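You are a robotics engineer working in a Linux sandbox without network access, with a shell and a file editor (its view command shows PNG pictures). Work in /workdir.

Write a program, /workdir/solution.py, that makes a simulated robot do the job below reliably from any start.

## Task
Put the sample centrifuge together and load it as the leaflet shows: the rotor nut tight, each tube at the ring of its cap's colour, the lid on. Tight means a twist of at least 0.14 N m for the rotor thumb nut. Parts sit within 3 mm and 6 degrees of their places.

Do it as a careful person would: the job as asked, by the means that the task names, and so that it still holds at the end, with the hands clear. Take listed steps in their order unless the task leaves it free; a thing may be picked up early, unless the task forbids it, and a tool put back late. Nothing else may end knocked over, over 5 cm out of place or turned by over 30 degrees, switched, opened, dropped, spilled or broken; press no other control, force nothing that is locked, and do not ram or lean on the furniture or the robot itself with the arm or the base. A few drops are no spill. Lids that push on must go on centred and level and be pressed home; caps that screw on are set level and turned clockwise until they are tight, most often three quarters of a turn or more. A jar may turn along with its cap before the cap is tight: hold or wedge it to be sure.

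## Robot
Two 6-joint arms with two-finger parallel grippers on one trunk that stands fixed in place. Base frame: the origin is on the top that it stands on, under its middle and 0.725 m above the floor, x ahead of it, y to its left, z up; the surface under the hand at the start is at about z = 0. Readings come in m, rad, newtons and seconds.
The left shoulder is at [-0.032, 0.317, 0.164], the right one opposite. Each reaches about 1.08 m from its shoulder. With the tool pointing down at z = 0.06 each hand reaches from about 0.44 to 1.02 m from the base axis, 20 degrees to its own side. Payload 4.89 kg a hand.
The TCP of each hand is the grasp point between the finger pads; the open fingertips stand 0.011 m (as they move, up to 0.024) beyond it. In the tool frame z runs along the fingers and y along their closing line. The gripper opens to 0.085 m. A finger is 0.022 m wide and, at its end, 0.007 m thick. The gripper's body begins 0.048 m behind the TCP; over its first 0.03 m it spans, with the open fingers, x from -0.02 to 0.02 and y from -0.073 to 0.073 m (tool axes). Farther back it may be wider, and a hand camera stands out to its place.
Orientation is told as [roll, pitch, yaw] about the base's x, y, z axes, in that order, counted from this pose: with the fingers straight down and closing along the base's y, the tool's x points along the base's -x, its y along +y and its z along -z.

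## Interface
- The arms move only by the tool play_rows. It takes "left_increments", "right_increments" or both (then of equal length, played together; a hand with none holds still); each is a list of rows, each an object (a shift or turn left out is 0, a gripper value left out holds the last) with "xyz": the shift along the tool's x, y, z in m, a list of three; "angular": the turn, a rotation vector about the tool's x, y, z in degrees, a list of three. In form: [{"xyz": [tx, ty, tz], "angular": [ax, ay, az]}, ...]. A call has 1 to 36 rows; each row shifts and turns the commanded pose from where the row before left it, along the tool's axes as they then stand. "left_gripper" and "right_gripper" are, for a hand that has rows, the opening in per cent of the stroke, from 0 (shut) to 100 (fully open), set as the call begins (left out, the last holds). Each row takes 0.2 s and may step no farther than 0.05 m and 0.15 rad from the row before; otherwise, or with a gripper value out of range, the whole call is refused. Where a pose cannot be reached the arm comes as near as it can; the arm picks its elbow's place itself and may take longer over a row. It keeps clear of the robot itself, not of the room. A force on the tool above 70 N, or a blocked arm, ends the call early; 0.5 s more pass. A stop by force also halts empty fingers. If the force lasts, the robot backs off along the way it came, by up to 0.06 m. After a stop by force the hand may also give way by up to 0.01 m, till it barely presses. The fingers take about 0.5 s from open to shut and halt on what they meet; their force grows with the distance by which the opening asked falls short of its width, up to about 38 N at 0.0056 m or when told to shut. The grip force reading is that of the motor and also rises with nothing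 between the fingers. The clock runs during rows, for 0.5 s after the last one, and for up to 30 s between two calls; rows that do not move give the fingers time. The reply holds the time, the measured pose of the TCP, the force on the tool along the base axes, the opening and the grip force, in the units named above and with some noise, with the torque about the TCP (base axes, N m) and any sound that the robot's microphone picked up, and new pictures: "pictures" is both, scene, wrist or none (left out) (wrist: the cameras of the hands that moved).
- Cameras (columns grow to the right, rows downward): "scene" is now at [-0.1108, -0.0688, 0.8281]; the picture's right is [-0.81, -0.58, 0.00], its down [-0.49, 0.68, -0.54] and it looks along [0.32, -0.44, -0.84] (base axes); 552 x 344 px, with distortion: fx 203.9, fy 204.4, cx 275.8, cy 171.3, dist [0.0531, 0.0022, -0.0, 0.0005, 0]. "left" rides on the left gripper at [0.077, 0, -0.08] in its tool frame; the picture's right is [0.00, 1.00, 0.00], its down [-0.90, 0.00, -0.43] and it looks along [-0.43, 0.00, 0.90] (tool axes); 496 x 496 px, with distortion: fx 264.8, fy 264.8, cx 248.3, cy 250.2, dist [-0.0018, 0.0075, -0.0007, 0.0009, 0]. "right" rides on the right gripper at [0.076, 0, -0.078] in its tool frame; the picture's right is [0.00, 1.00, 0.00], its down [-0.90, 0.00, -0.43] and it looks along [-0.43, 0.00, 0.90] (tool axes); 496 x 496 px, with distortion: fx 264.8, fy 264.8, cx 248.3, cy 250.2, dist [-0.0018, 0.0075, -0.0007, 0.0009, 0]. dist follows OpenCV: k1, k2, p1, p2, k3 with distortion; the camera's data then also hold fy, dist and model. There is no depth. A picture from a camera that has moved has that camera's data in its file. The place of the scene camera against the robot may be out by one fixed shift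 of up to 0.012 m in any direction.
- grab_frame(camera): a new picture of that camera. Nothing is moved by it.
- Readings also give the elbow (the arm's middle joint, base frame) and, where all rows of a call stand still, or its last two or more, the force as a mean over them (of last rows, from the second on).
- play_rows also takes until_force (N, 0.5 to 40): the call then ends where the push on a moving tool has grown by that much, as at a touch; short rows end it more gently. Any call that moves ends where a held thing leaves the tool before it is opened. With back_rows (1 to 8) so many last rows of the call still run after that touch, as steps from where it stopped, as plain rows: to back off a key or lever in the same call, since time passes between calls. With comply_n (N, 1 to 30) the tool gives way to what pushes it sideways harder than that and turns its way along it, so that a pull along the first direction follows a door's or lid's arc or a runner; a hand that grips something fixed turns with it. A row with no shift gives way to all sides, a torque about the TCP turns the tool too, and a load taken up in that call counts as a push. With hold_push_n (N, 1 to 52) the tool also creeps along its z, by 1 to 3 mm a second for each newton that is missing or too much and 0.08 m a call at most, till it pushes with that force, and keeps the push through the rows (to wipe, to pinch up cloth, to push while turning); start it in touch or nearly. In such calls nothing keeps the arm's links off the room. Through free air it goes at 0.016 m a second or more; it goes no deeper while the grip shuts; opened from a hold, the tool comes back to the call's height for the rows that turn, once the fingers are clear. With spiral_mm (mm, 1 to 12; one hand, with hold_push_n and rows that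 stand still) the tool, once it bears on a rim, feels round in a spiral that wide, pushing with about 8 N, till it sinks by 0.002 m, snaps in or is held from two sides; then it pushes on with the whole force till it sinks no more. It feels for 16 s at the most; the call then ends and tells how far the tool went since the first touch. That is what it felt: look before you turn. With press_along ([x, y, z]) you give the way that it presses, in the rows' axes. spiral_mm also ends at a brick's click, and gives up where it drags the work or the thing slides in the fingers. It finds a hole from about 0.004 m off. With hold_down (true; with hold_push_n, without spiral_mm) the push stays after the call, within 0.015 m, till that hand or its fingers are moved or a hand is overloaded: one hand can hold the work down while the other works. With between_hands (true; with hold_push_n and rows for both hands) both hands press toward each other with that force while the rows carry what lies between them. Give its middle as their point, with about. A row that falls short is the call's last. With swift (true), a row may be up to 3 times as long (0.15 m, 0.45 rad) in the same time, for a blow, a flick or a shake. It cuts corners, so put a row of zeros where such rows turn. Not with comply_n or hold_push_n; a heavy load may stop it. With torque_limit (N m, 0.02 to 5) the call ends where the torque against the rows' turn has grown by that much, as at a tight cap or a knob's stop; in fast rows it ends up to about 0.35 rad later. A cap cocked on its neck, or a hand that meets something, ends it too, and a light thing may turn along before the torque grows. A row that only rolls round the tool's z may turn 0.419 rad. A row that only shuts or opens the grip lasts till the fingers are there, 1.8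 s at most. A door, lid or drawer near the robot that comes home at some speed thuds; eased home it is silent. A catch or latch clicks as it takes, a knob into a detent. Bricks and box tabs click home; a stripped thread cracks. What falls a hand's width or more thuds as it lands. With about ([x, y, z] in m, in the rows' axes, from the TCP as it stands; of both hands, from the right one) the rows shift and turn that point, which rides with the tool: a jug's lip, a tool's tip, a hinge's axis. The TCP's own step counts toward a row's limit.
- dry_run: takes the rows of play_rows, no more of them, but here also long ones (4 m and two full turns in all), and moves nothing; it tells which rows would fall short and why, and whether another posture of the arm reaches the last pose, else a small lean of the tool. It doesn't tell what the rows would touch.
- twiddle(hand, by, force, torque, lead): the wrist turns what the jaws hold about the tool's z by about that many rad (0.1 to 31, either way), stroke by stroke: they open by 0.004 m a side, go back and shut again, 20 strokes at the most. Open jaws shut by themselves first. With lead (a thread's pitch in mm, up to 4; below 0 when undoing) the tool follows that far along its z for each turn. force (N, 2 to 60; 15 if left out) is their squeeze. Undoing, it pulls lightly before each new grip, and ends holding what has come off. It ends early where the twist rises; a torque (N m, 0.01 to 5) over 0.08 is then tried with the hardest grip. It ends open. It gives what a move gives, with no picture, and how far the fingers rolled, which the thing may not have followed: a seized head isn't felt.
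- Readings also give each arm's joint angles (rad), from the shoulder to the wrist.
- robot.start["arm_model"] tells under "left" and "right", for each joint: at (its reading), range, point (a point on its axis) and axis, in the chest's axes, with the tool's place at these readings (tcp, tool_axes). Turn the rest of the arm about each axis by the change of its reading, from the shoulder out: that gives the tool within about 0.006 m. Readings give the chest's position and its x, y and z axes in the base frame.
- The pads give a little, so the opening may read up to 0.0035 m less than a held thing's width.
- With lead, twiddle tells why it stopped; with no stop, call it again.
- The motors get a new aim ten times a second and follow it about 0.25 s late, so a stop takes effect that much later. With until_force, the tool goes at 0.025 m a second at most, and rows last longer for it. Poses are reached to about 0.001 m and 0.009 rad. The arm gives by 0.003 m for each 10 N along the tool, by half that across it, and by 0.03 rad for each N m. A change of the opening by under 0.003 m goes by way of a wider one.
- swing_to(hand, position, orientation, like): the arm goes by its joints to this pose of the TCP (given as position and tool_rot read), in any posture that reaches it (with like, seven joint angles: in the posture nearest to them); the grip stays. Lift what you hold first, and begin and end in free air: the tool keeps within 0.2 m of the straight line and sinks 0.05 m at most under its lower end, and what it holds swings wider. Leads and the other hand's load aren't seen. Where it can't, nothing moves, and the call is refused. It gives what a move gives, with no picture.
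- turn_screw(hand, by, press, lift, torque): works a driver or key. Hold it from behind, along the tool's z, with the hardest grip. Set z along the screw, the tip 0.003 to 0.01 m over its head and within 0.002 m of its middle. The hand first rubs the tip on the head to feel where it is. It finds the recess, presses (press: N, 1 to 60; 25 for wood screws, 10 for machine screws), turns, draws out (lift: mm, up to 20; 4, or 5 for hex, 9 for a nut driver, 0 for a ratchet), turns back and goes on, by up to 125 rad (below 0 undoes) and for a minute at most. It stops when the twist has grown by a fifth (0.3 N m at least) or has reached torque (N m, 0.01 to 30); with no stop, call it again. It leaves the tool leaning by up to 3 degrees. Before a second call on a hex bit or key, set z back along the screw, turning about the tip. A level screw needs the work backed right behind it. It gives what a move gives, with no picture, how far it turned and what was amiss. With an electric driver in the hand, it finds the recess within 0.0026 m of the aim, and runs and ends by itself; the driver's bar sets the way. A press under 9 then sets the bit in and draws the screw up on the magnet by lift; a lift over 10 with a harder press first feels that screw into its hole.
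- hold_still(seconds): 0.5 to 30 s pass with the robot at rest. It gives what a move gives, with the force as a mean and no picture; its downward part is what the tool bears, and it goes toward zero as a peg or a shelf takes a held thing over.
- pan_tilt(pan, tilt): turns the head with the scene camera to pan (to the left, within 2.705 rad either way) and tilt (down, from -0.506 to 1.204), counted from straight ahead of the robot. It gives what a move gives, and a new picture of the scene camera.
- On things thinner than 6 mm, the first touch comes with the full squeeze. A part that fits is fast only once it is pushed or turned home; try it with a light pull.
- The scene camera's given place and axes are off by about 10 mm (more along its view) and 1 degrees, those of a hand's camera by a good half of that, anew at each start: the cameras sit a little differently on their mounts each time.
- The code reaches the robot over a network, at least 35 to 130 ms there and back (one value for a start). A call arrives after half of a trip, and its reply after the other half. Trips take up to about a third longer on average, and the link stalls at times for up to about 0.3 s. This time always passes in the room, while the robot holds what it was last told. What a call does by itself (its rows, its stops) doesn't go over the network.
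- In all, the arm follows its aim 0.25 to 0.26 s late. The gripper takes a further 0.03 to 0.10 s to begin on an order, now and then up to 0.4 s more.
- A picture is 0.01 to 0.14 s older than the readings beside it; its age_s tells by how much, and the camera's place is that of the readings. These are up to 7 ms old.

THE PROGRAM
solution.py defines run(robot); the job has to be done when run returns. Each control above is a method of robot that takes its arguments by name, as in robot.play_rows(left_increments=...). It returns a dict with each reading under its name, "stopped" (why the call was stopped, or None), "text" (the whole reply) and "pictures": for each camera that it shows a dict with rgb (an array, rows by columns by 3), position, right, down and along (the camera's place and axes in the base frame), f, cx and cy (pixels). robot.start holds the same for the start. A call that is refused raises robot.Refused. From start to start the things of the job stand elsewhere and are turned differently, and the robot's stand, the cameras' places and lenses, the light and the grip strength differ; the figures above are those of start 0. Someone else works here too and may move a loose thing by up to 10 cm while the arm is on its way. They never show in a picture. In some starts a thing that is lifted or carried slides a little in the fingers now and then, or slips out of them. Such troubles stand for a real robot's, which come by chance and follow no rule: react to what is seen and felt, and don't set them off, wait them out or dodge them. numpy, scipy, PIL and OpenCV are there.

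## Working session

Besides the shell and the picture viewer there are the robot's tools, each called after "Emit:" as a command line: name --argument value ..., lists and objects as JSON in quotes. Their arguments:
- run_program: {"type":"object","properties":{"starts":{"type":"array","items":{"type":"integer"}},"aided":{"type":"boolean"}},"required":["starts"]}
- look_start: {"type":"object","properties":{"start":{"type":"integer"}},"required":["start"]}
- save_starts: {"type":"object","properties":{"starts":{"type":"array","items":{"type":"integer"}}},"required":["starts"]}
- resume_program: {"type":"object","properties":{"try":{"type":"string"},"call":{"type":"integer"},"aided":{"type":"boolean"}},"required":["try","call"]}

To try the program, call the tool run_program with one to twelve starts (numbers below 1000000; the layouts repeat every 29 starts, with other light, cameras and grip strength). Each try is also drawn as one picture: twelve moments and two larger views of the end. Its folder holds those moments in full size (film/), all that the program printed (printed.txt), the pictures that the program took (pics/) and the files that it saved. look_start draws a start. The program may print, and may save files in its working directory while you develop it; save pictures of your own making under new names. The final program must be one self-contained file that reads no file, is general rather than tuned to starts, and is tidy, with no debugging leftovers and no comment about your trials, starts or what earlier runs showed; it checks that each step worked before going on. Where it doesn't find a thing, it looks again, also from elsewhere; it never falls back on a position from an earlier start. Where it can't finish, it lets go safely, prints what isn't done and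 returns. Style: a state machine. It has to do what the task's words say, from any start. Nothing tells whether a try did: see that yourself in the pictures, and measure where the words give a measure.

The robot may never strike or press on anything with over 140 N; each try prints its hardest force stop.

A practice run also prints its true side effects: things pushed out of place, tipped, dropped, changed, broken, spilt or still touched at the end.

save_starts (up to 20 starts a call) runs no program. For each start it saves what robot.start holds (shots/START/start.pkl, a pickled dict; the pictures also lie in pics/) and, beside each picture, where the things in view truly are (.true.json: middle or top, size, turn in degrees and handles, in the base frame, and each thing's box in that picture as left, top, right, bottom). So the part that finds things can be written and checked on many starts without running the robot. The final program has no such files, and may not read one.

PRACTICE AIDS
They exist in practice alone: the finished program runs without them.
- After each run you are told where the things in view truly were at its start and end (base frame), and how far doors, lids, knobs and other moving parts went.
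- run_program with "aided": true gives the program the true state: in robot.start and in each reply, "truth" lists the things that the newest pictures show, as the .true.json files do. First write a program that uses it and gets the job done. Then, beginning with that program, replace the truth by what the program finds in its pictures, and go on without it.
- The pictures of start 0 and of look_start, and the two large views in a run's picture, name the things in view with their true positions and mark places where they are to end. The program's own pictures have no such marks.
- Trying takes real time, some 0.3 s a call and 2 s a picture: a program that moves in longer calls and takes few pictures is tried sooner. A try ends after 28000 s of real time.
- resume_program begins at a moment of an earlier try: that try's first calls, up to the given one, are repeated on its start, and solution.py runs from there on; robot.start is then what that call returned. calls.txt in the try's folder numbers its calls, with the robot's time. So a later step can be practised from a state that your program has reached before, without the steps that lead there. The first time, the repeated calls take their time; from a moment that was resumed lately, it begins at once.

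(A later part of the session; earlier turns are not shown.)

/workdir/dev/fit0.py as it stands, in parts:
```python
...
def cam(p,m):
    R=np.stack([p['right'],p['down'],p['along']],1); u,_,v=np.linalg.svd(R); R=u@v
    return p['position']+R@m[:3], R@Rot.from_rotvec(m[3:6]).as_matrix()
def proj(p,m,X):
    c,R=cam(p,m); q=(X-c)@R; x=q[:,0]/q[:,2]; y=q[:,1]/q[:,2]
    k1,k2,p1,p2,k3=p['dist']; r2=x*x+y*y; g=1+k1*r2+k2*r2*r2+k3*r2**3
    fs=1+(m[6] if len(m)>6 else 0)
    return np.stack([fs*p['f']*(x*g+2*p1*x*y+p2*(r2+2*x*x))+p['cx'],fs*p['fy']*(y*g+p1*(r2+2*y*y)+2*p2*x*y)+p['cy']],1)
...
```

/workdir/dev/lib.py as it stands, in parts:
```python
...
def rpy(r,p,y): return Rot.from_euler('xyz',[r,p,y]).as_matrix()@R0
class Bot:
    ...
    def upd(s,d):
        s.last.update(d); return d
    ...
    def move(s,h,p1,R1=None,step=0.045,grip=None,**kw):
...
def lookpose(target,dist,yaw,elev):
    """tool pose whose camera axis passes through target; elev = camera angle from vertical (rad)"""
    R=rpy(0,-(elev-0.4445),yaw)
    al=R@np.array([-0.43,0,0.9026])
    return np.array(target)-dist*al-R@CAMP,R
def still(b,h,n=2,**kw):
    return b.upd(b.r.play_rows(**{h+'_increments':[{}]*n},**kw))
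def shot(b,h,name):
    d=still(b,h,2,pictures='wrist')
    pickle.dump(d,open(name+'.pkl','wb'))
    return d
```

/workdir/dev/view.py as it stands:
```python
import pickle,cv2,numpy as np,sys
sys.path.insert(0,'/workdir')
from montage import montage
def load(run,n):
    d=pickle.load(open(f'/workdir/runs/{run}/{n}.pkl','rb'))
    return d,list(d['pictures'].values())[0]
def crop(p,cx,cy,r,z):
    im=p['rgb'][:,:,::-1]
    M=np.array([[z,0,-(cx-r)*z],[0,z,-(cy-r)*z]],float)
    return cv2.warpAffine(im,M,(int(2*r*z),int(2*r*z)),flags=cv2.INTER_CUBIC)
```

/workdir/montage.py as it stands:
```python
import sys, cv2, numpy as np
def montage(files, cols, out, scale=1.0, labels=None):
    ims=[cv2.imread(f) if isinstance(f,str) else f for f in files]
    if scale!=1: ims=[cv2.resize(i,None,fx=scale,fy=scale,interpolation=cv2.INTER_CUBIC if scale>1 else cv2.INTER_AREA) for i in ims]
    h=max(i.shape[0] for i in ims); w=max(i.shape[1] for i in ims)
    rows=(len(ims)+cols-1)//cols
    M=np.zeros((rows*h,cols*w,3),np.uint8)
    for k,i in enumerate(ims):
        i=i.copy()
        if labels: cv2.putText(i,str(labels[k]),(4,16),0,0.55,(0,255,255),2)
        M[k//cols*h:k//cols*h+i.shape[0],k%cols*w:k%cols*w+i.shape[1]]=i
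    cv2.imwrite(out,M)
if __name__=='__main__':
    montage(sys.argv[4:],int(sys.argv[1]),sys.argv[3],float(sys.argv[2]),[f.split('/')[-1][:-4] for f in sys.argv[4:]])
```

View /workdir/m.png

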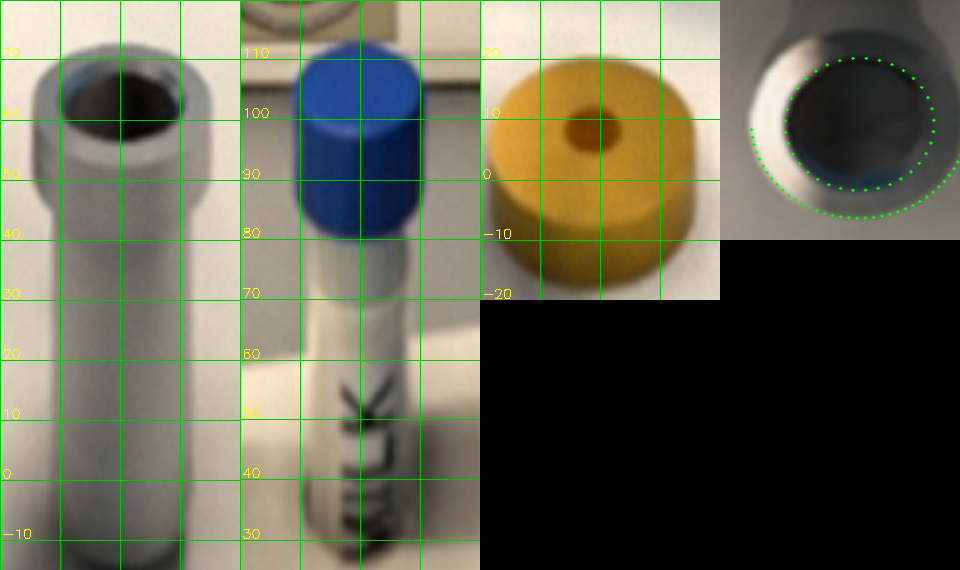

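```bash
cd /workdir/dev; cat > m8.py <<'E'
from fit0 import *
import json
ims=[];sc=150
for s in range(29):
    d=pickle.load(open(f'/workdir/shots/{s}/start.pkl','rb')); p=d['pictures']['scene']
    x,y=np.meshgrid(np.arange(0.85,-0.15,-1/sc),np.arange(0.6,-1.3,-1/sc),indexing='ij')
    X=np.stack([x,y,0*x],-1).reshape(-1,3); u=proj(p,np.zeros(6),X).reshape(*x.shape,2).astype(np.float32)
    im=cv2.remap(p['rgb'][:,:,::-1],u[...,0],u[...,1],cv2.INTER_LINEAR)
    hsv=cv2.cvtColor(im,cv2.COLOR_BGR2HSV); ok=hsv[...,2]>5
    wall=(hsv[...,1]>150)&ok; rows=(x[:,0]>0)&(x[:,0]<0.65)
    fr=wall[rows].mean(0); gr=((hsv[...,1]<70)&ok)[rows].mean(0)
    sco=np.cumsum(gr*0.3-fr); k=sco.argmax(); cv2.line(im,(k,0),(k,200),(0,0,255))
    print(s,round(y[0,k],2),end=' | ')
    ims.append(im)
montage(ims,6,'/workdir/m.png',1,list(range(29)))
E
python3 m8.py
```

```text
0 -1.08 | 1 -1.01 | 2 -0.59 | 3 -0.52 | 4 -0.99 | 5 -0.51 | 6 -0.52 | 7 -0.55 | 8 -0.55 | 9 -0.88 | 10 -0.6 | 11 -0.87 | 12 -0.61 | 13 -0.52 | 14 -0.58 | 15 -0.59 | 16 -0.57 | 17 -0.51 | 18 -0.55 | 19 -0.52 | 20 -1.11 | 21 -0.69 | 22 -1.29 | 23 -1.12 | 24 -0.59 | 25 -0.55 | 26 -0.55 | 27 -1.11 | 28 -0.58 | 
```

View /workdir/m.png

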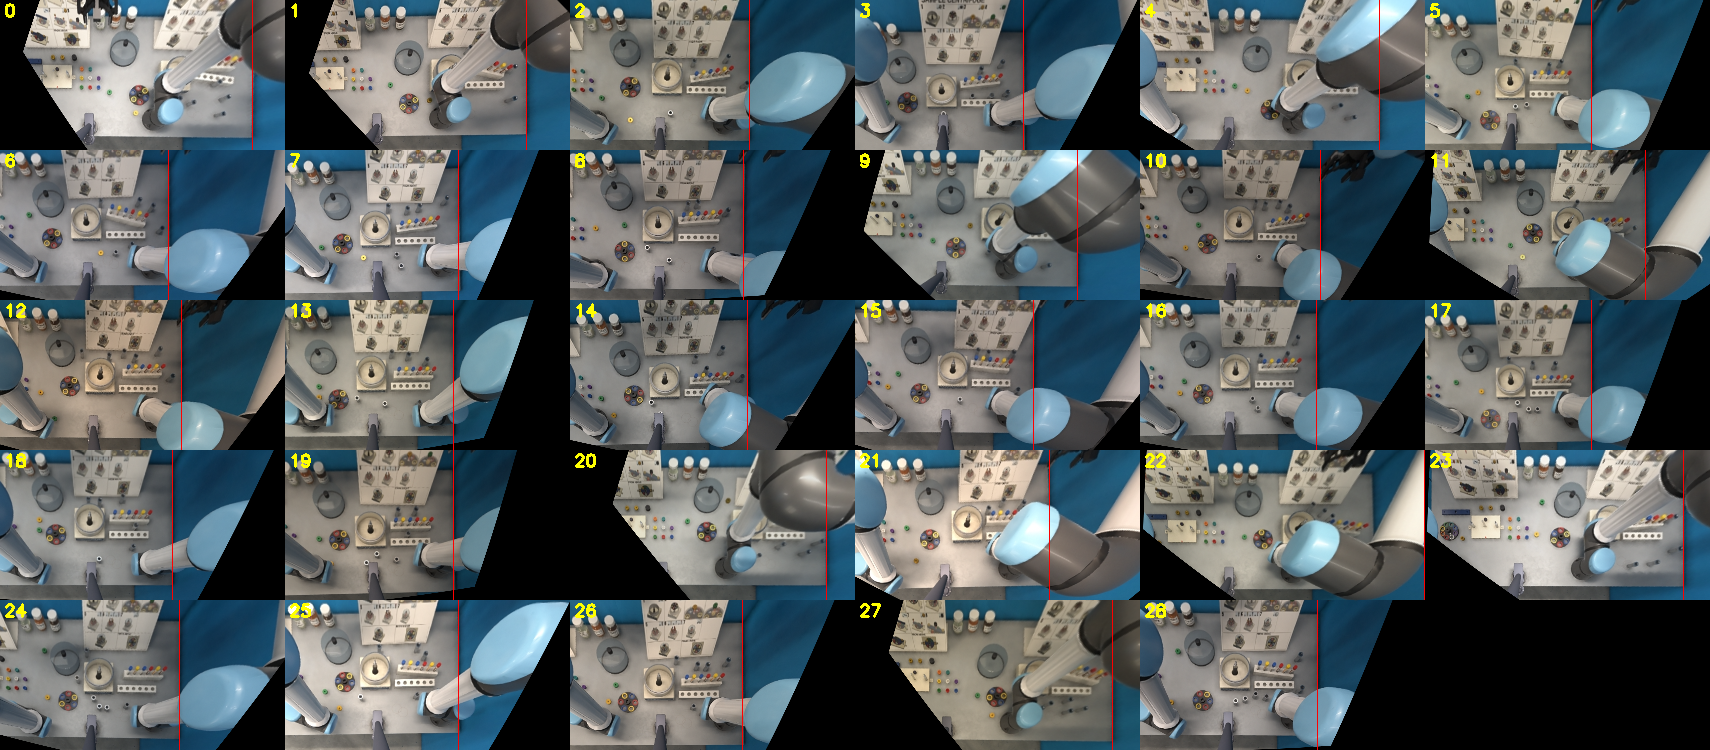

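```bash
mkdir -p /workdir/src; cd /workdir/src; cat > a_head.py <<'E'
"""Assemble and load the sample centrifuge with two arms.

The leaflet's order is rotor, clamp washer, thumb nut, six buckets, six tubes, lid.
A state machine (class Job) takes each part through find, grip, carry, fit and check.
All places come from the hand cameras, whose mounts are calibrated on the rotor first.
Lengths are in metres, angles in radians.
"""
import itertools
import math
from dataclasses import dataclass, field
from enum import Enum, auto
from typing import NamedTuple

import cv2
import numpy as np
from scipy.ndimage import map_coordinates, maximum_filter
from scipy.optimize import least_squares
from scipy.spatial.transform import Rotation

HANDS = ("left", "right")
UP = np.array([0.0, 0.0, 1.0])

E
cat > b_arm.py <<'E'

# ---------------------------------------------------------------- poses and arms

STROKE = 0.085
TIP = 0.0235                                    # fingertips beyond the TCP, when half shut or less
LENS = np.array([0.077, 0.0, -0.08])            # hand camera in the tool frame


class Pose(NamedTuple):
    """A tool pose with a level closing line; a positive pitch brings the camera on top."""
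    p: np.ndarray
    yaw: float = 0.0
    pitch: float = 0.0

    @property
    def axes(self):
        cy, sy = math.cos(self.yaw), math.sin(self.yaw)
        cp, sp = math.cos(self.pitch), math.sin(self.pitch)
        return np.array([[-cy * cp, -sy, -cy * sp], [-sy * cp, cy, -sy * sp], [sp, 0.0, -cp]])

    def shifted(self, by):
        return self._replace(p=self.p + by)

    def at_height(self, z):
        return self._replace(p=point(self.p, z))


def point(xy, z):
    return np.array([xy[0], xy[1], z], float)


def heading(angle):
    return np.array([math.cos(angle), math.sin(angle), 0.0])


def bearing(vector):
    return math.atan2(vector[1], vector[0])


def wrap(angle, period=2 * math.pi):
    return (angle + period / 2) % period - period / 2


def apart(a, b):
    """Level distance between two points."""
    return math.hypot(a[0] - b[0], a[1] - b[1])


def chain(start, end, radius, count):
    """Balls (x, y, z, radius) strung along a line."""
    balls = np.empty((count, 4))
    balls[:, :3] = start + np.linspace(0, 1, count)[:, None] * np.subtract(end, start)
    balls[:, 3] = radius
    return balls


def ball_gap(a, b):
    """The smallest gap between two sets of balls."""
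    distance = np.linalg.norm(a[:, None, :3] - b[None, :, :3], axis=2)
    return float((distance - a[:, None, 3] - b[None, :, 3]).min())


def placed(balls, pose):
    """Balls given in the tool frame, in the base frame."""
    return np.column_stack([balls[:, :3] @ pose.axes.T + pose.p, balls[:, 3]])


class Body(NamedTuple):
    """An arm in one pose, as balls."""
    shoulder: np.ndarray
    links: np.ndarray
    hand: np.ndarray
    fingers: np.ndarray
    roll: float

    @property
    def balls(self):
        return np.vstack(self[:4])


class Arm:
    """Inverse kinematics of one arm in its elbow-up posture. The two arms mirror each other."""
    SHOULDER_Z, UPPER, FORE, OFFSET, WRIST, TOOL = 0.164, 0.425, 0.392, 0.134, 0.1, 0.242
    HAND = np.array([[0, 0, -0.115, 0.042], [0, 0, -0.155, 0.042], [0, 0, -0.2, 0.042],
                     [0.085, 0, -0.1, 0.032], [0.055, 0, -0.135, 0.025], [0, 0, -0.07, 0.024],
                     [0, 0.04, -0.068, 0.023], [0, -0.04, -0.068, 0.023]])

    def __init__(self, name, model):
        self.side = 1.0 if name == "right" else -1.0
        self.foot = point(model["point"][0], 0.0)
        self.column = chain(self.foot + 0.03 * UP, self.foot + 0.183 * UP, 0.062, 4)

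    def azimuth(self, pose):
        """Bearing and distance of the wrist from the arm's own axis."""
        wrist = pose.p - self.TOOL * pose.axes[:, 2] - self.foot
        return bearing(wrist), math.hypot(wrist[0], wrist[1])

    def body(self, pose, opening=STROKE):
        """The arm's balls in this pose, or None if the joints do not allow it."""
        axes = pose.axes
        along = axes[:, 2]
        wrist = pose.p - self.TOOL * along
        direction, radius = self.azimuth(pose)
        if radius < self.OFFSET + 0.015:
            return None
        ahead = heading(direction - self.side * math.asin(self.OFFSET / radius))
        aside = self.side * np.array([-ahead[1], ahead[0], 0.0])
        pitching = math.hypot(along @ ahead, along[2])
        if pitching < 0.35 or along[2] > 0.05:
            return None
        stub = (-along[2] * ahead + (along @ ahead) * UP) / pitching
        hub = self.foot + self.SHOULDER_Z * UP
        knuckle = wrist - self.WRIST * stub
        out, up = (knuckle - hub) @ ahead, knuckle[2] - self.SHOULDER_Z
        span = math.hypot(out, up)
        if not 0.165 < span < 0.795:
            return None
        fold = math.acos((self.UPPER ** 2 + span ** 2 - self.FORE ** 2) / (2 * self.UPPER * span))
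        lean = math.atan2(out, up) - fold
        roll = math.atan2(stub @ axes[:, 1], -stub @ axes[:, 0])
        if lean < -1.55 or abs(roll) > 2.9:
            return None
        elbow = hub + self.UPPER * (math.sin(lean) * ahead + math.cos(lean) * UP)
        shoulder = np.vstack([chain(hub + 0.04 * aside, hub + 0.158 * aside, 0.061, 4),
                              chain(hub + 0.138 * aside, elbow + 0.138 * aside, 0.052, 10)])
        links = np.vstack([chain(elbow + 0.027 * aside, elbow + 0.147 * aside, 0.058, 4),
                           chain(elbow + 0.007 * aside, knuckle - 0.127 * aside, 0.041, 10),
                           chain(knuckle - 0.147 * aside, knuckle, 0.042, 4),
                           chain(knuckle, wrist + 0.01 * stub, 0.043, 3),
                           chain(wrist, wrist - 0.02 * along, 0.043, 2)])
        half = opening / 2
        finger = np.array([[0, half + 0.003, TIP - 0.008, 0.01], [0, half + 0.005, 0, 0.012],
                           [0, half + 0.01, -0.02, 0.015], [0, half + 0.013, -0.042, 0.02]])
        fingers = np.vstack([finger, finger * [1, -1, 1, 1]])
        return Body(shoulder, links, placed(self.HAND, pose), placed(fingers, pose), roll)

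    def self_gap(self, body):
        """Gap between the hand or wrist and this arm's own column and upper arm."""
        outer = np.vstack([body.links[-5:], body.hand, body.fingers])
        return ball_gap(outer, np.vstack([self.column, body.shoulder]))

    def sweep(self, start, end):
        """Poses from start to end that swing round the arm's axis instead of cutting across it."""
        ends = []
        for pose in (start, end):
            direction, radius = self.azimuth(pose)
            direction = wrap(direction)
            plane = direction - self.side * math.asin(min(1.0, self.OFFSET / radius))
            yaw = plane + wrap(pose.yaw - plane)
            ends.append(np.array([direction, radius, pose.p[2], yaw, pose.pitch]))
        change = np.abs(ends[1] - ends[0])
        length = math.hypot(change[0] * max(ends[0][1], ends[1][1]), *change[1:3])
        count = math.ceil(max((length + self.TOOL * (change[4] + change[3] * abs(end.pitch))) / 0.04,
                              math.hypot(*change[3:]) / 0.13, 1))
        poses = []
        for direction, radius, z, yaw, pitch in np.linspace(*ends, count + 1)[1:]:
            tool = self.TOOL * Pose(UP, yaw, pitch).axes[:, 2]
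            poses.append(Pose(point(self.foot + radius * heading(direction) + tool, z), yaw, pitch))
        return poses

E
cd ..; cat > dev/t2.py <<'E'
exec(open('/workdir/src/a_head.py').read()); exec(open('/workdir/src/b_arm.py').read())
import pickle,time
for s in (0,2,13):
    d=pickle.load(open(f'/workdir/shots/{s}/start.pkl','rb'))
    for h in HANDS:
        A=Arm(h,d['arm_model'][h]); b=A.body(Pose(np.array(d[h+'_position'])))
        print(h,b.links[0,:3].round(3),d[h+'_elbow'],round(b.roll,3),d[h+'_joint angles'][-1],round(A.self_gap(b),3))
A=Arm('right',d['arm_model']['right'])
for z,r in ((0.005,.265),(.055,.222),(.14,.193),(.2,.184),(.3,.152)):
    for e in (0,.01,.02):
        b=A.body(Pose(np.array([.06+r+e,-.42,z]))); print(z,r+e,b and round(A.self_gap(b),3),end=' | ')
    print()
t=time.time()
for k in range(1000): A.self_gap(A.body(Pose(np.array([.4,-.42,.2]))))
print(time.time()-t)
E
python3 dev/t2.py
```

```text
left [0.091 0.356 0.584] [0.1058, 0.3725, 0.5857] -0.732 0.733 0.297
right [ 0.087 -0.43   0.589] [0.0689, -0.4305, 0.5908] -1.543 -1.545 0.297
left [0.101 0.366 0.584] [0.1086, 0.3815, 0.5843] -0.514 0.513 0.297
right [-0.013 -0.369  0.581] [-0.0182, -0.3883, 0.5779] -0.299 -0.3 0.296
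left [0.147 0.39  0.58 ] [0.1452, 0.4114, 0.5789] -0.033 0.033 0.297
right [ 0.086 -0.391  0.588] [0.0878, -0.41, 0.5888] 0.072 0.073 0.297
0.005 0.265 None | 0.005 0.275 None | 0.005 0.28500000000000003 0.066 | 
0.055 0.222 None | 0.055 0.232 None | 0.055 0.242 0.038 | 
0.14 0.193 0.016 | 0.14 0.203 0.024 | 0.14 0.213 0.032 | 
0.2 0.184 0.024 | 0.2 0.194 0.04 | 0.2 0.204 0.055 | 
0.3 0.152 0.054 | 0.3 0.162 0.061 | 0.3 0.172 0.07 | 
0.6456170082092285
```

```bash
cd /workdir; sed -i 's/0.165 < span < 0.795/0.159 < span < 0.795/' src/b_arm.py; cat > dev/t1.py <<'E'
def run(robot):
    b=Bot(robot)
    b.move('right',[0.45,-0.5,0.40])
    h='left'
    aim,AR=b.pose(h)
    def rep(t):
        p,R=b.pose(h); print(t,((p-aim)*1e3).round(1),(Rot.from_matrix(R@AR.T).as_rotvec()*1e3).round(0),b.last[h+'_force'],b.last[h+'_ft_torque'])
    def go(p1,R1,step=0.04,**kw):
        nonlocal aim,AR
        p1=np.array(p1,float)
        rows=b.rows(aim,AR,p1,R1,step); aim,AR=p1,R1
        return b.upd(robot.play_rows(left_increments=rows,**kw))
    for p,y in (([0.33,-0.04,0.3],0),([0.2875,0.1962,0.2],-1.0),([0.2875,0.1962,0.08],-1.0),([0.2875,0.1962,0.25],-1.0),([0.33,-0.04,0.25],-1.4)):
        go(p,rpy(0,0,y)); rep('arrive')
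        still(b,h,1); rep(' 1')
        still(b,h,5); rep(' 5')
    for dx in (0.0003,0.0003,0.0003,-0.0003,-0.0003,-0.0003):
        go(aim+[dx,0,0],AR); rep('step')
    for dx in (0.0003,0.0003,-0.0003,-0.0003):
        go(aim+[0,dx,0],AR); rep('stepy')
    d=go(aim-[0,0,0.02],AR,0.002,until_force=5); rep('down'); print(d['text'])
    b.move(h,[0.38,0.05,0.33],rpy(0,0,-1.57))
    p,R=lookpose([0.36,0.0,0.42],0.3,1.2,1.5); b.move('right',p,R); shot(b,'right','hand')
    b.move(h,[0.38,0.05,0.33],rpy(0,0,0),grip=35); shot(b,'right','hand2')
E
cat dev/lib.py dev/t1.py > solution.py
```

```text
(no output)
```

Emit:
run_program --starts '[2]'

```text
start 2: the program ran to its end; ended at 41 s after 32 calls; force stops 0; side effects: none; picture: runs/007_start2/film.png
truly, at the start (base frame, m): rotor middle [0.288, 0.197, 0.013], turned -65.0 degrees; clamp washer middle [0.073, 0.195, 0.005], turned -7.0 degrees; red capped tube middle [0.351, -0.329, 0.056], turned -80.0 degrees; steel bucket middle [0.46, -0.414, 0.032], turned 77.0 degrees; blue capped tube middle [0.331, -0.208, 0.056], turned -80.0 degrees; steel bucket middle [0.297, -0.529, 0.032], turned -165.0 degrees; yellow capped tube middle [0.338, -0.249, 0.056], turned -80.0 degrees; steel bucket middle [0.432, -0.204, 0.032], turned 124.0 degrees; red capped tube middle [0.365, -0.41, 0.056], turned -80.0 degrees; blue capped tube middle [0.345, -0.289, 0.056], turned -80.0 degrees; steel bucket middle [0.11, -0.061, 0.032], turned -90.0 degrees; yellow capped tube middle [0.358, -0.37, 0.056], turned -80.0 degrees; dome lid middle [0.512, 0.222, 0.05], turned -90.0 degrees; rotor thumb nut middle [0.213, 0.38, 0.008], turned 34.0 degrees; centrifuge leaflet middle [0.581, -0.164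, 0.133], turned -89.0 degrees; centrifuge base middle [0.33, -0.04, 0.077], turned -90.0 degrees
truly, at the end (base frame, m): rotor middle [0.288, 0.197, 0.013], turned -65.0 degrees; clamp washer middle [0.073, 0.195, 0.005], turned -7.0 degrees; red capped tube middle [0.351, -0.329, 0.056], turned -80.0 degrees; steel bucket middle [0.46, -0.414, 0.032], turned 77.0 degrees; blue capped tube middle [0.331, -0.208, 0.056], turned -80.0 degrees; steel bucket middle [0.297, -0.529, 0.032], turned -165.0 degrees; yellow capped tube middle [0.338, -0.249, 0.056], turned -80.0 degrees; steel bucket middle [0.432, -0.204, 0.032], turned 124.0 degrees; red capped tube middle [0.365, -0.41, 0.056], turned -80.0 degrees; blue capped tube middle [0.345, -0.289, 0.056], turned -80.0 degrees; steel bucket middle [0.11, -0.061, 0.032], turned -90.0 degrees; yellow capped tube middle [0.358, -0.37, 0.056], turned -80.0 degrees; dome lid middle [0.512, 0.222, 0.05], turned -90.0 degrees; rotor thumb nut middle [0.213, 0.38, 0.008], turned 34.0 degrees; centrifuge base middle [0.33, -0.04, 0.077], turned -90.0 degrees; centrifuge leaflet middle [0.581, -0.164, 0.133], turned -89.0 degrees
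 [-0.6, 0.1, 0.7] [0.02, 0.01, -0.01]
 1 [ 0.  -0.5 -0.6] [-1.  1. -0.] [-0.2, -0.3, 0.3] [0.0, -0.01, 0.03]
 5 [ 0.  -0.5 -0.6] [-1.  1. -0.] [-0.1, -0.3, -0.2] [0.04, 0.0, 0.01]
arrive [-0.6 -1.5 -0.2] [1. 4. 0.] [0.2, -0.2, 0.5] [0.01, 0.03, 0.02]
 1 [-0.5 -1.5  0. ] [-1.  2.  0.] [-0.8, 0.6, -0.5] [0.05, 0.03, 0.02]
 5 [-0.4 -1.5  0. ] [-1.  2.  0.] [-0.5, 0.3, 0.0] [-0.01, 0.03, -0.02]
arrive [ 0.1 -0.5  0.4] [-2. -4.  0.] [-0.5, 0.0, 0.5] [-0.01, -0.02, 0.02]
 1 [ 0.1 -0.6  0.1] [-1.  2.  0.] [-0.1, -0.2, 0.3] [0.03, -0.01, -0.03]
 5 [ 0.1 -0.6  0. ] [-1.  2.  0.] [-0.2, 1.0, -0.6] [0.01, 0.01, 0.0]
arrive [ 0.2 -1.  -0.4] [ 2.  2. -3.] [-0.8, 0.5, 0.4] [-0.03, 0.0, 0.05]
 1 [ 0.2 -0.7 -0.3] [-2.  2. -1.] [-0.1, -0.1, -0.1] [0.01, -0.03, 0.0]
 5 [ 0.3 -0.7 -0.3] [-0.  2. -1.] [0.6, -0.8, -1.6] [0.02, 0.03, -0.01]
step [-0.1 -0.7 -0.3] [-0.  2. -1.] [0.3, -0.3, -1.0] [0.02, 0.01, -0.03]
step [ 0.7 -0.6 -0.7] [-0.  2. -1.] [0.3, -1.1, -1.1] [0.0, 0.03, 0.0]
step [ 0.3 -0.6 -0.6] [-2.  2. -1.] [0.2, 0.8, -1.2] [-0.01, 0.02, 0.0]
step [ 0.6 -0.6 -0.6] [-0.  2. -1.] [0.4, -0.1, 0.7] [-0.05, -0.03, 0.0]
step [-0.  -0.5  0.6] [-2. -0. -1.] [0.1, -0.3, 0.1] [0.02, 0.0, 0.01]
step [ 0.3 -0.5  0.5] [-0.  2. -1.] [0.9, 0.1, 0.4] [0.0, -0.03, -0.02]
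stepy [ 0.3 -0.8  0.6] [-0.  2. -1.] [0.0, -0.3, -0.4] [-0.01, 0.03, 0.02]
stepy [ 0.5 -0.2  0.8] [-2.  2. -1.] [0.3, -0.1, -0.7] [-0.01, 0.03, 0.02]
stepy [0.5 0.1 0.7] [-0.  2. -1.] [-0.6, -0.1, 0.2] [0.02, -0.01, 0.02]
stepy [ 0.2 -0.7  0.5] [-0.  2. -1.] [-0.3, -0.6, -0.2] [-0.02, 0.02, 0.02]
down [ 0.2 -0.7  1.3] [-2.  2. -1.] [-0.1, 0.2, 0.4] [-0.03, -0.01, 0.0]
time: 31.9
left_position: [0.3302, -0.0407, 0.2313]
left_tool_rot: [-0.002, -0.002, -1.401]
left_force: [-0.1, 0.2, 0.4]
left_ft_torque: [-0.03, -0.01, 0.0]
left_width: 0.085
left_grasp_force: 0.0
left_joint angles: [0.785, 0.098, 0.0, 1.766, 1.866, 1.569, -0.616]
left_elbow: [0.0834, 0.3853, 0.5877]
right_position: [0.462, -0.4543, 0.3951]
right_tool_rot: [0.007, -0.002, 0.01]
right_force: [-0.3, -0.1, 0.5]
right_ft_torque: [0.01, 0.0, -0.01]
right_width: 0.0851
right_grasp_force: 0.1
right_joint angles: [-0.428, -0.253, 0.0, 1.667, 1.41, 1.564, -0.438]
right_elbow: [-0.0371, -0.3684, 0.5753]
left joints allow a turn about the tool's z of: [2.443, -3.665]
chest position: [-0.0, 0.0001, 0.1639]
chest axes: [[1.0, 0.0, 0.0], [0.0, 1.0, 0.0], [0.0, 0.0, 1.0]]
head pan, tilt: [-0.117, 1.124]
hardest press of base, trunk or arm so far: 51 N
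stops so far: 1
```

```bash
cd /workdir; grep STOP runs/007_start2/printed.txt | cut -c1-200; cat > dev/t2.py <<'E'
exec(open('/workdir/src/a_head.py').read()); exec(open('/workdir/src/b_arm.py').read())
from fit0 import *
m=np.load('/workdir/dev/m_right2.npy'); m[2]=0
ims=[]
st=pickle.load(open('/workdir/shots/2/start.pkl','rb')); A=Arm('left',st['arm_model']['left'])
for n in ('hand','hand2'):
    d,p=load('007_start2',n); im=(255*(p['rgb'][:,:,::-1]/255.)**.5).astype(np.uint8).copy()
    B=A.body(Pose(np.array(d['left_position']),d['left_tool_rot'][2]),d['left_width']).balls
    c,R=cam(p,m); z=(B[:,:3]-c)@R[:,2]
    for u,zz,r in zip(proj(p,m,B[:,:3]),z,B[:,3]):
        if zz>.05 and abs(u).max()<2000: cv2.circle(im,tuple(int(v) for v in u),int(r/zz*p['f']),(0,255,0),1)
    ims.append(im)
montage(ims,2,'/workdir/m.png',1.2)
E
cd dev; python3 t2.py
```

```text
STOP stopped in row 3 (right hand): the arm was blocked (forearm on something outside); the commanded pose is now the measured one
```

View /workdir/m.png

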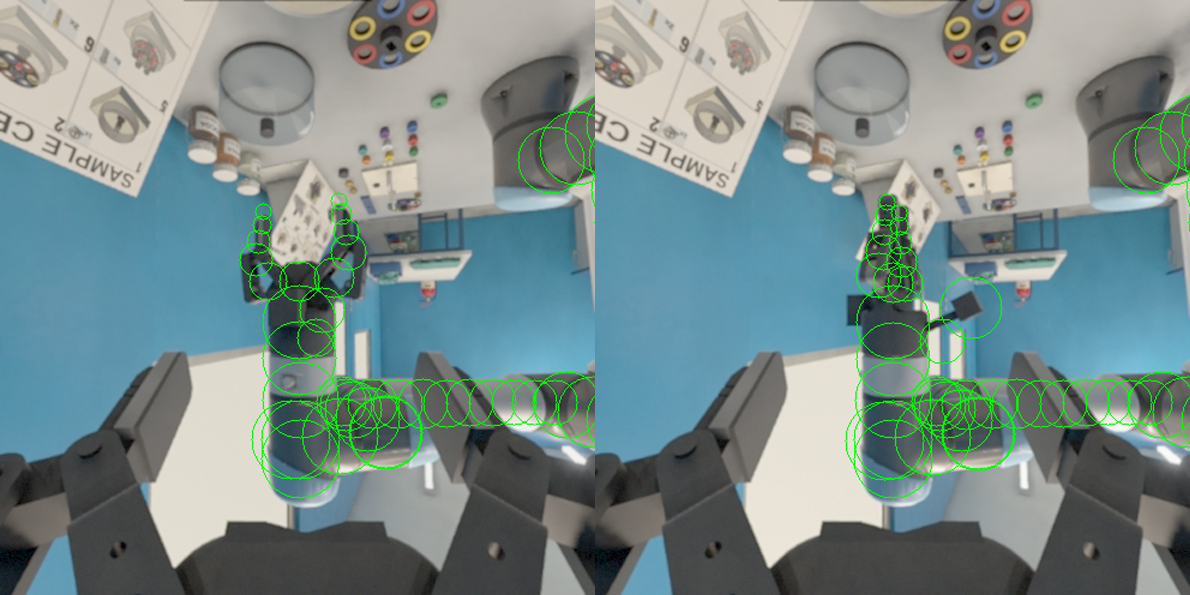

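```bash
cd /workdir/src; python3 - <<'E'
s=open('b_arm.py').read()
s=s.replace("""                     [0.085, 0, -0.1, 0.032], [0.055, 0, -0.135, 0.025], [0, 0, -0.07, 0.024],
                     [0, 0.04, -0.068, 0.023], [0, -0.04, -0.068, 0.023]])""","""                     [0.082, 0, -0.097, 0.027], [0.055, 0, -0.12, 0.018], [-0.04, 0, -0.095, 0.021],
                     [0, 0, -0.07, 0.024], [0, 0.04, -0.068, 0.023], [0, -0.04, -0.068, 0.023]])""")
s=s.replace("chain(wrist, wrist - 0.02 * along, 0.043, 2)","chain(wrist, wrist - 0.025 * along, 0.043, 2)")
open('b_arm.py','w').write(s)
E
cat > c_view.py <<'E'

# ---------------------------------------------------------------- pictures

class View:
    """A picture and its camera. mount is the camera's shift and turn from its given place."""

    def __init__(self, picture, mount=None, tool=None, opening=STROKE):
        self.picture, self.tool, self.opening = picture, tool, opening
        u, _, vt = np.linalg.svd(np.column_stack([picture[k] for k in ("right", "down", "along")]))
        self.given = u @ vt
        self.rgb = self.balanced(np.asarray(picture["rgb"], np.float32))
        self.remount(np.zeros(6) if mount is None else mount)

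    @staticmethod
    def balanced(rgb):
        """The picture without its colour cast, the plain grey of the bench being about 1."""
        pixels = rgb[::4, ::4].reshape(-1, 3)
        high, low = pixels.max(1), pixels.min(1)
        grey = pixels[(high > 50) & (high < 250) & (low > 0.68 * high)]
        if len(grey) < 100:
            return rgb / 128
        level = grey.mean(1, keepdims=True)
        return (rgb / (np.median(grey / level, axis=0) * np.median(level))).astype(np.float32)

    def camera(self, mount):
        return (self.picture["position"] + self.given @ mount[:3],
                self.given @ Rotation.from_rotvec(mount[3:]).as_matrix())

    def remount(self, mount):
        self.eye, self.axes = self.camera(mount)
        self.open_to_view = self.without_gripper()

    def without_gripper(self):
        """Mask of the pixels that the hand's own fingers leave free."""
        mask = np.ones(self.rgb.shape[:2], np.uint8)
        mask[:4] = 0
        if self.tool is not None:
            origin, axes = self.tool
            half = self.opening / 2
            tip = TIP - 0.0125 * max(0.0, (self.opening - 0.03) / 0.055) ** 2
            pad = [(0.0115, half - 0.0005, tip + 0.001), (0.0115, half + 0.009, tip + 0.001),
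                   (0.0115, half - 0.0005, tip - 0.04), (0.014, half + 0.024, tip - 0.04)]
            knuckle = [(0.02, half - 0.002, tip - 0.042), (0.02, half + 0.028, tip - 0.042),
                       (0.02, 0.0, -0.06), (0.02, 0.08, -0.06)]
            palm = [(0.02, 0.0, -0.046), (0.02, 0.03, -0.046), (0.03, 0.0, -0.09), (0.03, 0.05, -0.09)]
            for part, side in itertools.product((pad, knuckle, palm), (1, -1)):
                corners = np.vstack([np.multiply(part, (x, side, 1)) for x in (1, -1)])
                pixels = self.project(corners @ axes.T + origin).astype(np.int32)
                cv2.fillConvexPoly(mask, cv2.convexHull(pixels), 0)
        return cv2.erode(mask, np.ones((5, 5), np.uint8), borderValue=0)

    def project(self, points, camera=None):
        """Pixels (column, row) of points of the base frame."""
        eye, axes = camera or (self.eye, self.axes)
        local = (points - eye) @ axes
        depth = np.maximum(local[..., 2], 0.2 * np.hypot(local[..., 0], local[..., 1]) + 1e-6)
        x, y = local[..., 0] / depth, local[..., 1] / depth
        picture = self.picture
        k1, k2, p1, p2, k3 = picture.get("dist", np.zeros(5))
        r2 = np.minimum(x * x + y * y, 4.0)
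        gain = 1 + r2 * (k1 + r2 * (k2 + r2 * k3))
        column = picture["f"] * (x * gain + 2 * p1 * x * y + p2 * (r2 + 2 * x * x))
        row = picture.get("fy", picture["f"]) * (y * gain + p1 * (r2 + 2 * y * y) + 2 * p2 * x * y)
        return np.stack([column + picture["cx"], row + picture["cy"]], axis=-1)

    def ground(self, pixel, z):
        """The point at height z that a pixel shows, neglecting the slight distortion."""
        picture = self.picture
        ray = self.axes @ [(pixel[0] - picture["cx"]) / picture["f"],
                           (pixel[1] - picture["cy"]) / picture["f"], 1.0]
        return self.eye + ray * (z - self.eye[2]) / min(ray[2], -1e-3)

    def free(self, pixels):
        """Whether these pixels lie in the picture and clear of the fingers."""
        rows, columns = self.open_to_view.shape
        column = np.clip(np.rint(pixels[..., 0]), 0, columns - 1).astype(int)
        row = np.clip(np.rint(pixels[..., 1]), 0, rows - 1).astype(int)
        return self.open_to_view[row, column] > 0

    def colours(self, points):
        """Colours at a two-dimensional array of points, and whether each is in view."""
        pixels = self.project(points).astype(np.float32)
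        return cv2.remap(self.rgb, pixels[..., 0], pixels[..., 1], cv2.INTER_LINEAR), self.free(pixels)


def grid(xs, ys, z):
    x, y = np.meshgrid(xs, ys, indexing="ij")
    return np.stack([x, y, np.full_like(x, z)], axis=-1)


def side_wall(views):
    """y of the wall at the bench's right end: where long runs of the wall's blue begin."""
    ys = np.arange(-0.3, -1.5, -0.004)
    points = grid(np.arange(-0.04, 0.66, 0.008), ys, 0.0)
    starts = []
    for view in views:
        rgb, seen = view.colours(points)
        blue = seen & (rgb[..., 0] < 0.4 * rgb[..., 2]) & (rgb[..., 2] > 0.12)
        long_run = np.lib.stride_tricks.sliding_window_view(blue, 14, axis=1).all(axis=2)
        found = ys[long_run.argmax(axis=1)[long_run.any(axis=1)]]
        if len(found) >= 8:
            starts.append(np.sort(found)[-6])
    return max(starts, default=None)

E
cat > d_room.py <<'E'

# ---------------------------------------------------------------- the room and the moves through it

class Trouble(Exception):
    """A step did not work out."""


@dataclass(eq=False)
class Thing:
    """Something on the bench; for keeping clear of it, an upright cylinder."""
    kind: str
    xy: np.ndarray
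    radius: float
    top: float
    score: float = 0.0
    yaw: float = 0.0
    colour: str = ""


class Room:
    """What the arms must keep clear of."""
    BACK = 0.7          # the wall behind the bench
    CLUTTER = 0.045     # racks and small parts that are not mapped stay below this
    POLE = np.vstack([chain((0, 0, 0), (0, 0, 0.18), 0.05, 5), chain((0, 0, 0.2), (-0.05, 0, 0.9), 0.035, 14)])

    def __init__(self):
        self.wall = -0.5
        self.leaflet_foot = 0.42
        self.things = []

    def gap(self, balls, skip=()):
        """The smallest gap between the balls and the walls, the leaning leaflets and the things."""
        x, y, z, radius = balls.T
        slope = np.maximum((self.leaflet_foot - x) * 0.81 + z * 0.59, z - 0.27)
        gaps = [np.minimum(np.minimum(y - self.wall, self.BACK + 0.02 - x), slope)]
        for thing in self.things:
            if thing not in skip:
                side = np.hypot(x - thing.xy[0], y - thing.xy[1]) - thing.radius
                above = z - thing.top
                gaps.append(np.where((side > 0) & (above > 0), np.hypot(side, above), np.maximum(side, above)))
        return float((np.min(gaps, axis=0) - radius).min())


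class Rig:
    """The robot with its newest readings, its commanded poses and safe moves."""
    SAFE = 0.015        # the least gap that a planned pose may leave

    def __init__(self, robot, room):
        self.robot, self.room = robot, room
        self.readings = dict(robot.start)
        self.arms = {hand: Arm(hand, robot.start["arm_model"][hand]) for hand in HANDS}
        self.aim = {hand: self.frame(hand) for hand in HANDS}
        self.mounts = {hand: np.zeros(6) for hand in HANDS}
        self.loads = {hand: np.empty((0, 4)) for hand in HANDS}
        self.rests = {hand: self.rest_poses(self.arms[hand]) for hand in HANDS}

    @staticmethod
    def other(hand):
        return HANDS[hand == "left"]

    @staticmethod
    def rest_poses(arm):
        """Poses high over the bench, to wait in or to pass through, each with its balls."""
        rests = []
        for angle, radius, z in itertools.product(np.radians(np.arange(-150, 151, 15)),
                                                  (0.3, 0.42, 0.55), (0.36, 0.5, 0.62)):
            pose = Pose(point(arm.foot + radius * heading(angle), z), angle)
            body = arm.body(pose)
            if body and pose.p[0] > -0.2:
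                rests.append((pose, body.balls))
        return rests

    # readings

    def frame(self, hand):
        turn = Rotation.from_euler("xyz", self.readings[f"{hand}_tool_rot"]).as_matrix()
        return np.array(self.readings[f"{hand}_position"], float), turn @ Pose(UP).axes

    def pose(self, hand):
        _, pitch, yaw = self.readings[f"{hand}_tool_rot"]
        return Pose(np.array(self.readings[f"{hand}_position"], float), yaw, pitch)

    def width(self, hand):
        return self.readings[f"{hand}_width"]

    def force(self, hand):
        return np.array(self.readings[f"{hand}_force"], float)

    def balls(self, hand):
        """The balls of an arm as it stands, with its load."""
        arm, pose = self.arms[hand], self.pose(hand)
        body = arm.body(pose, self.width(hand))
        return np.vstack([arm.column, body.balls if body else placed(arm.HAND, pose),
                          placed(self.loads[hand], pose)])

    def view_of(self, hand, reply):
        return View(reply["pictures"][hand], self.mounts[hand], self.frame(hand), self.width(hand))

    # plain moves

    def call(self, control, hand, **arguments):
        """Run a control; after a stop the commanded pose is the measured one."""
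        reply = getattr(self.robot, control)(**arguments)
        self.readings.update(reply)
        if reply["stopped"] or control != "play_rows" or {"hold_push_n", "comply_n"} & set(arguments):
            self.aim[hand] = self.frame(hand)
        return reply

    def play(self, hand, poses, opening=None, rest=0, **options):
        """Play one row to each pose, then rest for some rows. Returns the last reply."""
        position, axes = self.aim[hand]
        steps = []
        for pose in poses:
            turn = Rotation.from_matrix(axes.T @ pose.axes).as_rotvec()
            shift = axes.T @ (pose.p - position)
            position, axes = pose.p, pose.axes
            steps.append(({"xyz": shift.tolist(), "angular": np.degrees(turn).tolist()}, (position, axes)))
        steps += [({}, (position, axes))] * rest
        if opening is not None:
            options[f"{hand}_gripper"] = float(np.clip(100 * opening / STROKE, 0, 100))
        pictures = options.pop("pictures", "none")
        while True:
            batch, steps = steps[:36], steps[36:]
            self.aim[hand] = batch[-1][1]
            options[f"{hand}_increments"] = [row for row, _ in batch]
            reply = self.call("play_rows", hand, pictures="none" if steps else pictures, **options)
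            if reply["stopped"] or not steps:
                return reply

    def line(self, hand, goal, step=0.03):
        """Poses along the straight line from the commanded pose to the goal."""
        position, axes = self.aim[hand]
        yaw = math.atan2(-axes[0, 1], axes[1, 1])
        start = np.array([*position, yaw, math.atan2(axes[2, 0], -axes[2, 2])])
        end = np.array([*goal.p, yaw + wrap(goal.yaw - yaw), goal.pitch])
        count = math.ceil(max(np.linalg.norm(goal.p - position) / step, np.linalg.norm((end - start)[3:]) / 0.1, 1))
        return [Pose(row[:3], *row[3:]) for row in np.linspace(start, end, count + 1)[1:]]

    def slide(self, hand, goal, step=0.03, **options):
        return self.play(hand, self.line(hand, goal, step), **options)

    def look(self, hand, opening=None):
        """A picture of the hand's camera, with the arm at rest."""
        return self.view_of(hand, self.play(hand, [], opening, rest=2, pictures="wrist"))

    # planned moves

    def gap(self, hand, pose, opening=STROKE, load=None, skip=(), low=False, others=None):
        """The smallest gap that this pose leaves. With low, the fingers and load may near the bench."""
        arm = self.arms[hand]
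        body = arm.body(pose, opening)
        if body is None:
            return -1.0
        ends = np.vstack([body.fingers, placed(self.loads[hand] if load is None else load, pose)])
        rest = np.vstack(body[:3])
        balls = np.vstack([rest, ends])
        high = rest if low else balls
        if others is None:
            others = self.arms[self.other(hand)].column
        return min(self.room.gap(rest), self.room.gap(ends, skip) + 0.01 * low,
                   float((high[:, 2] - high[:, 3]).min()) - Room.CLUTTER + self.SAFE,
                   arm.self_gap(body) - 0.01, ball_gap(balls, np.vstack([others, Room.POLE])) - 0.012)

    def route(self, hand, goal, opening, others):
        """Poses to the goal that leave no smaller gap than is safe, or than its two ends do."""
        arm, start = self.arms[hand], self.pose(hand)

        def gap(pose):
            return self.gap(hand, pose, opening, others=others)

        def lifted(pose, z):
            return pose.at_height(max(pose.p[2], z))

        need = min(0.03, gap(start) - 0.002, gap(goal) - 0.002)
        detours = sorted((pose for pose, _ in self.rests[hand]),
                         key=lambda via: np.linalg.norm(via.p - start.p) + np.linalg.norm(via.p - goal.p))
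        plans = [[]] + [[lifted(start, z), lifted(goal, z)] for z in (0.2, 0.25, 0.3, 0.36, 0.44)]
        plans += [[lifted(start, 0.3), via, lifted(goal, 0.3)] for via in detours[:60]]
        for least in (need, min(need, 0.008)):
            for plan in plans:
                stops = [start, *plan, goal]
                path = [pose for a, b in zip(stops, stops[1:]) for pose in arm.sweep(a, b)]
                if all(gap(pose) >= least for pose in path):
                    return path
        return None

    def rest_clear_of(self, hand, balls):
        """Rest poses of a hand that are clear of the room and of these balls, nearest first."""
        here = self.pose(hand).p
        for pose, own in sorted(self.rests[hand], key=lambda rest: np.linalg.norm(rest[0].p - here)):
            if ball_gap(own, balls) > 0.045 and self.gap(hand, pose) > 0.025:
                yield pose

    def swept(self, hand, poses, opening=STROKE):
        bodies = [self.arms[hand].body(pose, opening) for pose in poses]
        return np.vstack([self.arms[hand].column] + [body.balls for body in bodies if body]
                         + [placed(self.loads[hand], pose) for pose in poses])

    def make_way(self, hand, poses, opening=STROKE):
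        """Move the other arm, if it is in the way of these poses. Returns whether they are free."""
        other, needed = self.other(hand), self.swept(hand, poses, opening)
        if ball_gap(self.balls(other)[len(self.arms[other].column):], needed) > 0.035:
            return True
        for pose in itertools.islice(self.rest_clear_of(other, np.vstack([needed, self.balls(hand)])), 6):
            path = self.route(other, pose, self.width(other), self.balls(hand))
            if path:
                self.follow(other, path)
                return True
        return False

    def follow(self, hand, path, opening=None, **options):
        reply = self.play(hand, self.line(hand, path[0], 0.045) + path[1:], opening, **options)
        if reply["stopped"] or np.linalg.norm(self.pose(hand).p - path[-1].p) > 0.01:
            self.aim[hand] = self.frame(hand)
            raise Trouble(f"the {hand} arm did not arrive: {reply['stopped'] or 'it fell short'}")
        return reply

    def travel(self, hand, goal, opening=None, then=(), **options):
        """Go to a pose through free air; the other arm first makes way, also for the poses that follow."""
        other = self.other(hand)
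        width = self.width(hand) if opening is None else max(opening, self.width(hand))
        path = self.route(hand, goal, width, self.arms[other].column)
        if path is None:
            raise Trouble(f"no way for the {hand} arm")
        if not self.make_way(hand, [*path[::2], goal, *then], width):
            self.step_aside(hand, [goal, *then], width)
            path = self.route(hand, goal, width, self.balls(other))
            if path is None:
                raise Trouble(f"the {other} arm is in the way")
        return self.follow(hand, path, opening, **options)

    def step_aside(self, hand, poses, opening):
        """Draw this arm back so that the other one can get out of the way of these poses."""
        if self.make_way(hand, poses, opening):
            return
        others = self.balls(self.other(hand))
        homes = sorted(self.rest_clear_of(hand, others), key=lambda pose: self.arms[hand].side * pose.p[1])
        for home in [pose for pose in homes if pose.p[0] > 0.25][:10]:
            path = self.route(hand, home, opening, others)
            if path:
                self.follow(hand, path)
                break
        if not self.make_way(hand, poses, opening):
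            raise Trouble(f"the {self.other(hand)} arm cannot make way")

    def look_from(self, hand, pose, opening=None, then=()):
        reply = self.travel(hand, pose, opening, then, rest=2, pictures="wrist")
        return self.view_of(hand, reply)

E
cd ..; cat > dev/t2.py <<'E'
for f in ('a_head','b_arm','c_view','d_room'): exec(open(f'/workdir/src/{f}.py').read())
import pickle
for s in range(29):
    d=pickle.load(open(f'/workdir/shots/{s}/start.pkl','rb'))
    class R: start=d
    rig=Rig(R,Room())
    w=[side_wall([v]) for v in (View(d['pictures']['scene']),rig.view_of('right',d),rig.view_of('left',d))]
    rig.room.wall=max(x for x in w if x)
    print(s,[x and round(float(x),3) for x in w],round(rig.gap('right',rig.pose('right')),3),end=' | ')
v=rig.view_of('right',d)
from view import load,montage
d,p=load('007_start2','hand'); rig.readings.update(d); v=rig.view_of('right',d)
montage([(np.clip(v.rgb[...,::-1]*128+60*(v.open_to_view==0)[...,None]*[0,1,0],0,255)).astype(np.uint8)],1,'/workdir/m.png')
E
cd dev; python3 t2.py
```

```text
0 [-1.084, -1.096, None] 0.073 | 1 [-1.012, -0.996, None] 0.073 | 2 [-0.6, -0.588, None] 0.024 | 3 [-0.528, -0.548, None] 0.056 | 4 [-1.0, None, None] 0.073 | 5 [-0.512, -0.548, None] -0.021 | 6 [-0.528, -0.552, None] 0.014 | 7 [-0.56, -0.54, None] 0.032 | 8 [-0.556, -0.54, None] 0.02 | 9 [-0.884, -0.88, None] 0.073 | 10 [-0.604, -0.6, None] 0.051 | 11 [-0.868, None, None] 0.073 | 12 [-0.608, -0.596, None] 0.055 | 13 [-0.528, -0.54, None] 0.057 | 14 [-0.58, -0.596, None] 0.026 | 15 [-0.592, -0.6, None] 0.049 | 16 [-0.58, -0.588, None] 0.039 | 17 [-0.508, -0.544, None] -0.029 | 18 [-0.548, -0.532, None] 0.073 | 19 [-0.52, -0.532, None] -0.01 | 20 [-1.108, -1.08, None] 0.073 | 21 [-0.696, -0.696, None] 0.073 | 22 [-0.952, None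, None] 0.073 | 23 [-1.128, -1.088, None] 0.073 | 24 [-0.596, -0.58, None] 0.073 | 25 [-0.556, -0.552, None] 0.016 | 26 [-0.552, -0.544, None] 0.029 | 27 [-1.12, -1.1, None] 0.073 | 28 [-0.588, -0.592, None] 0.046 | 
```

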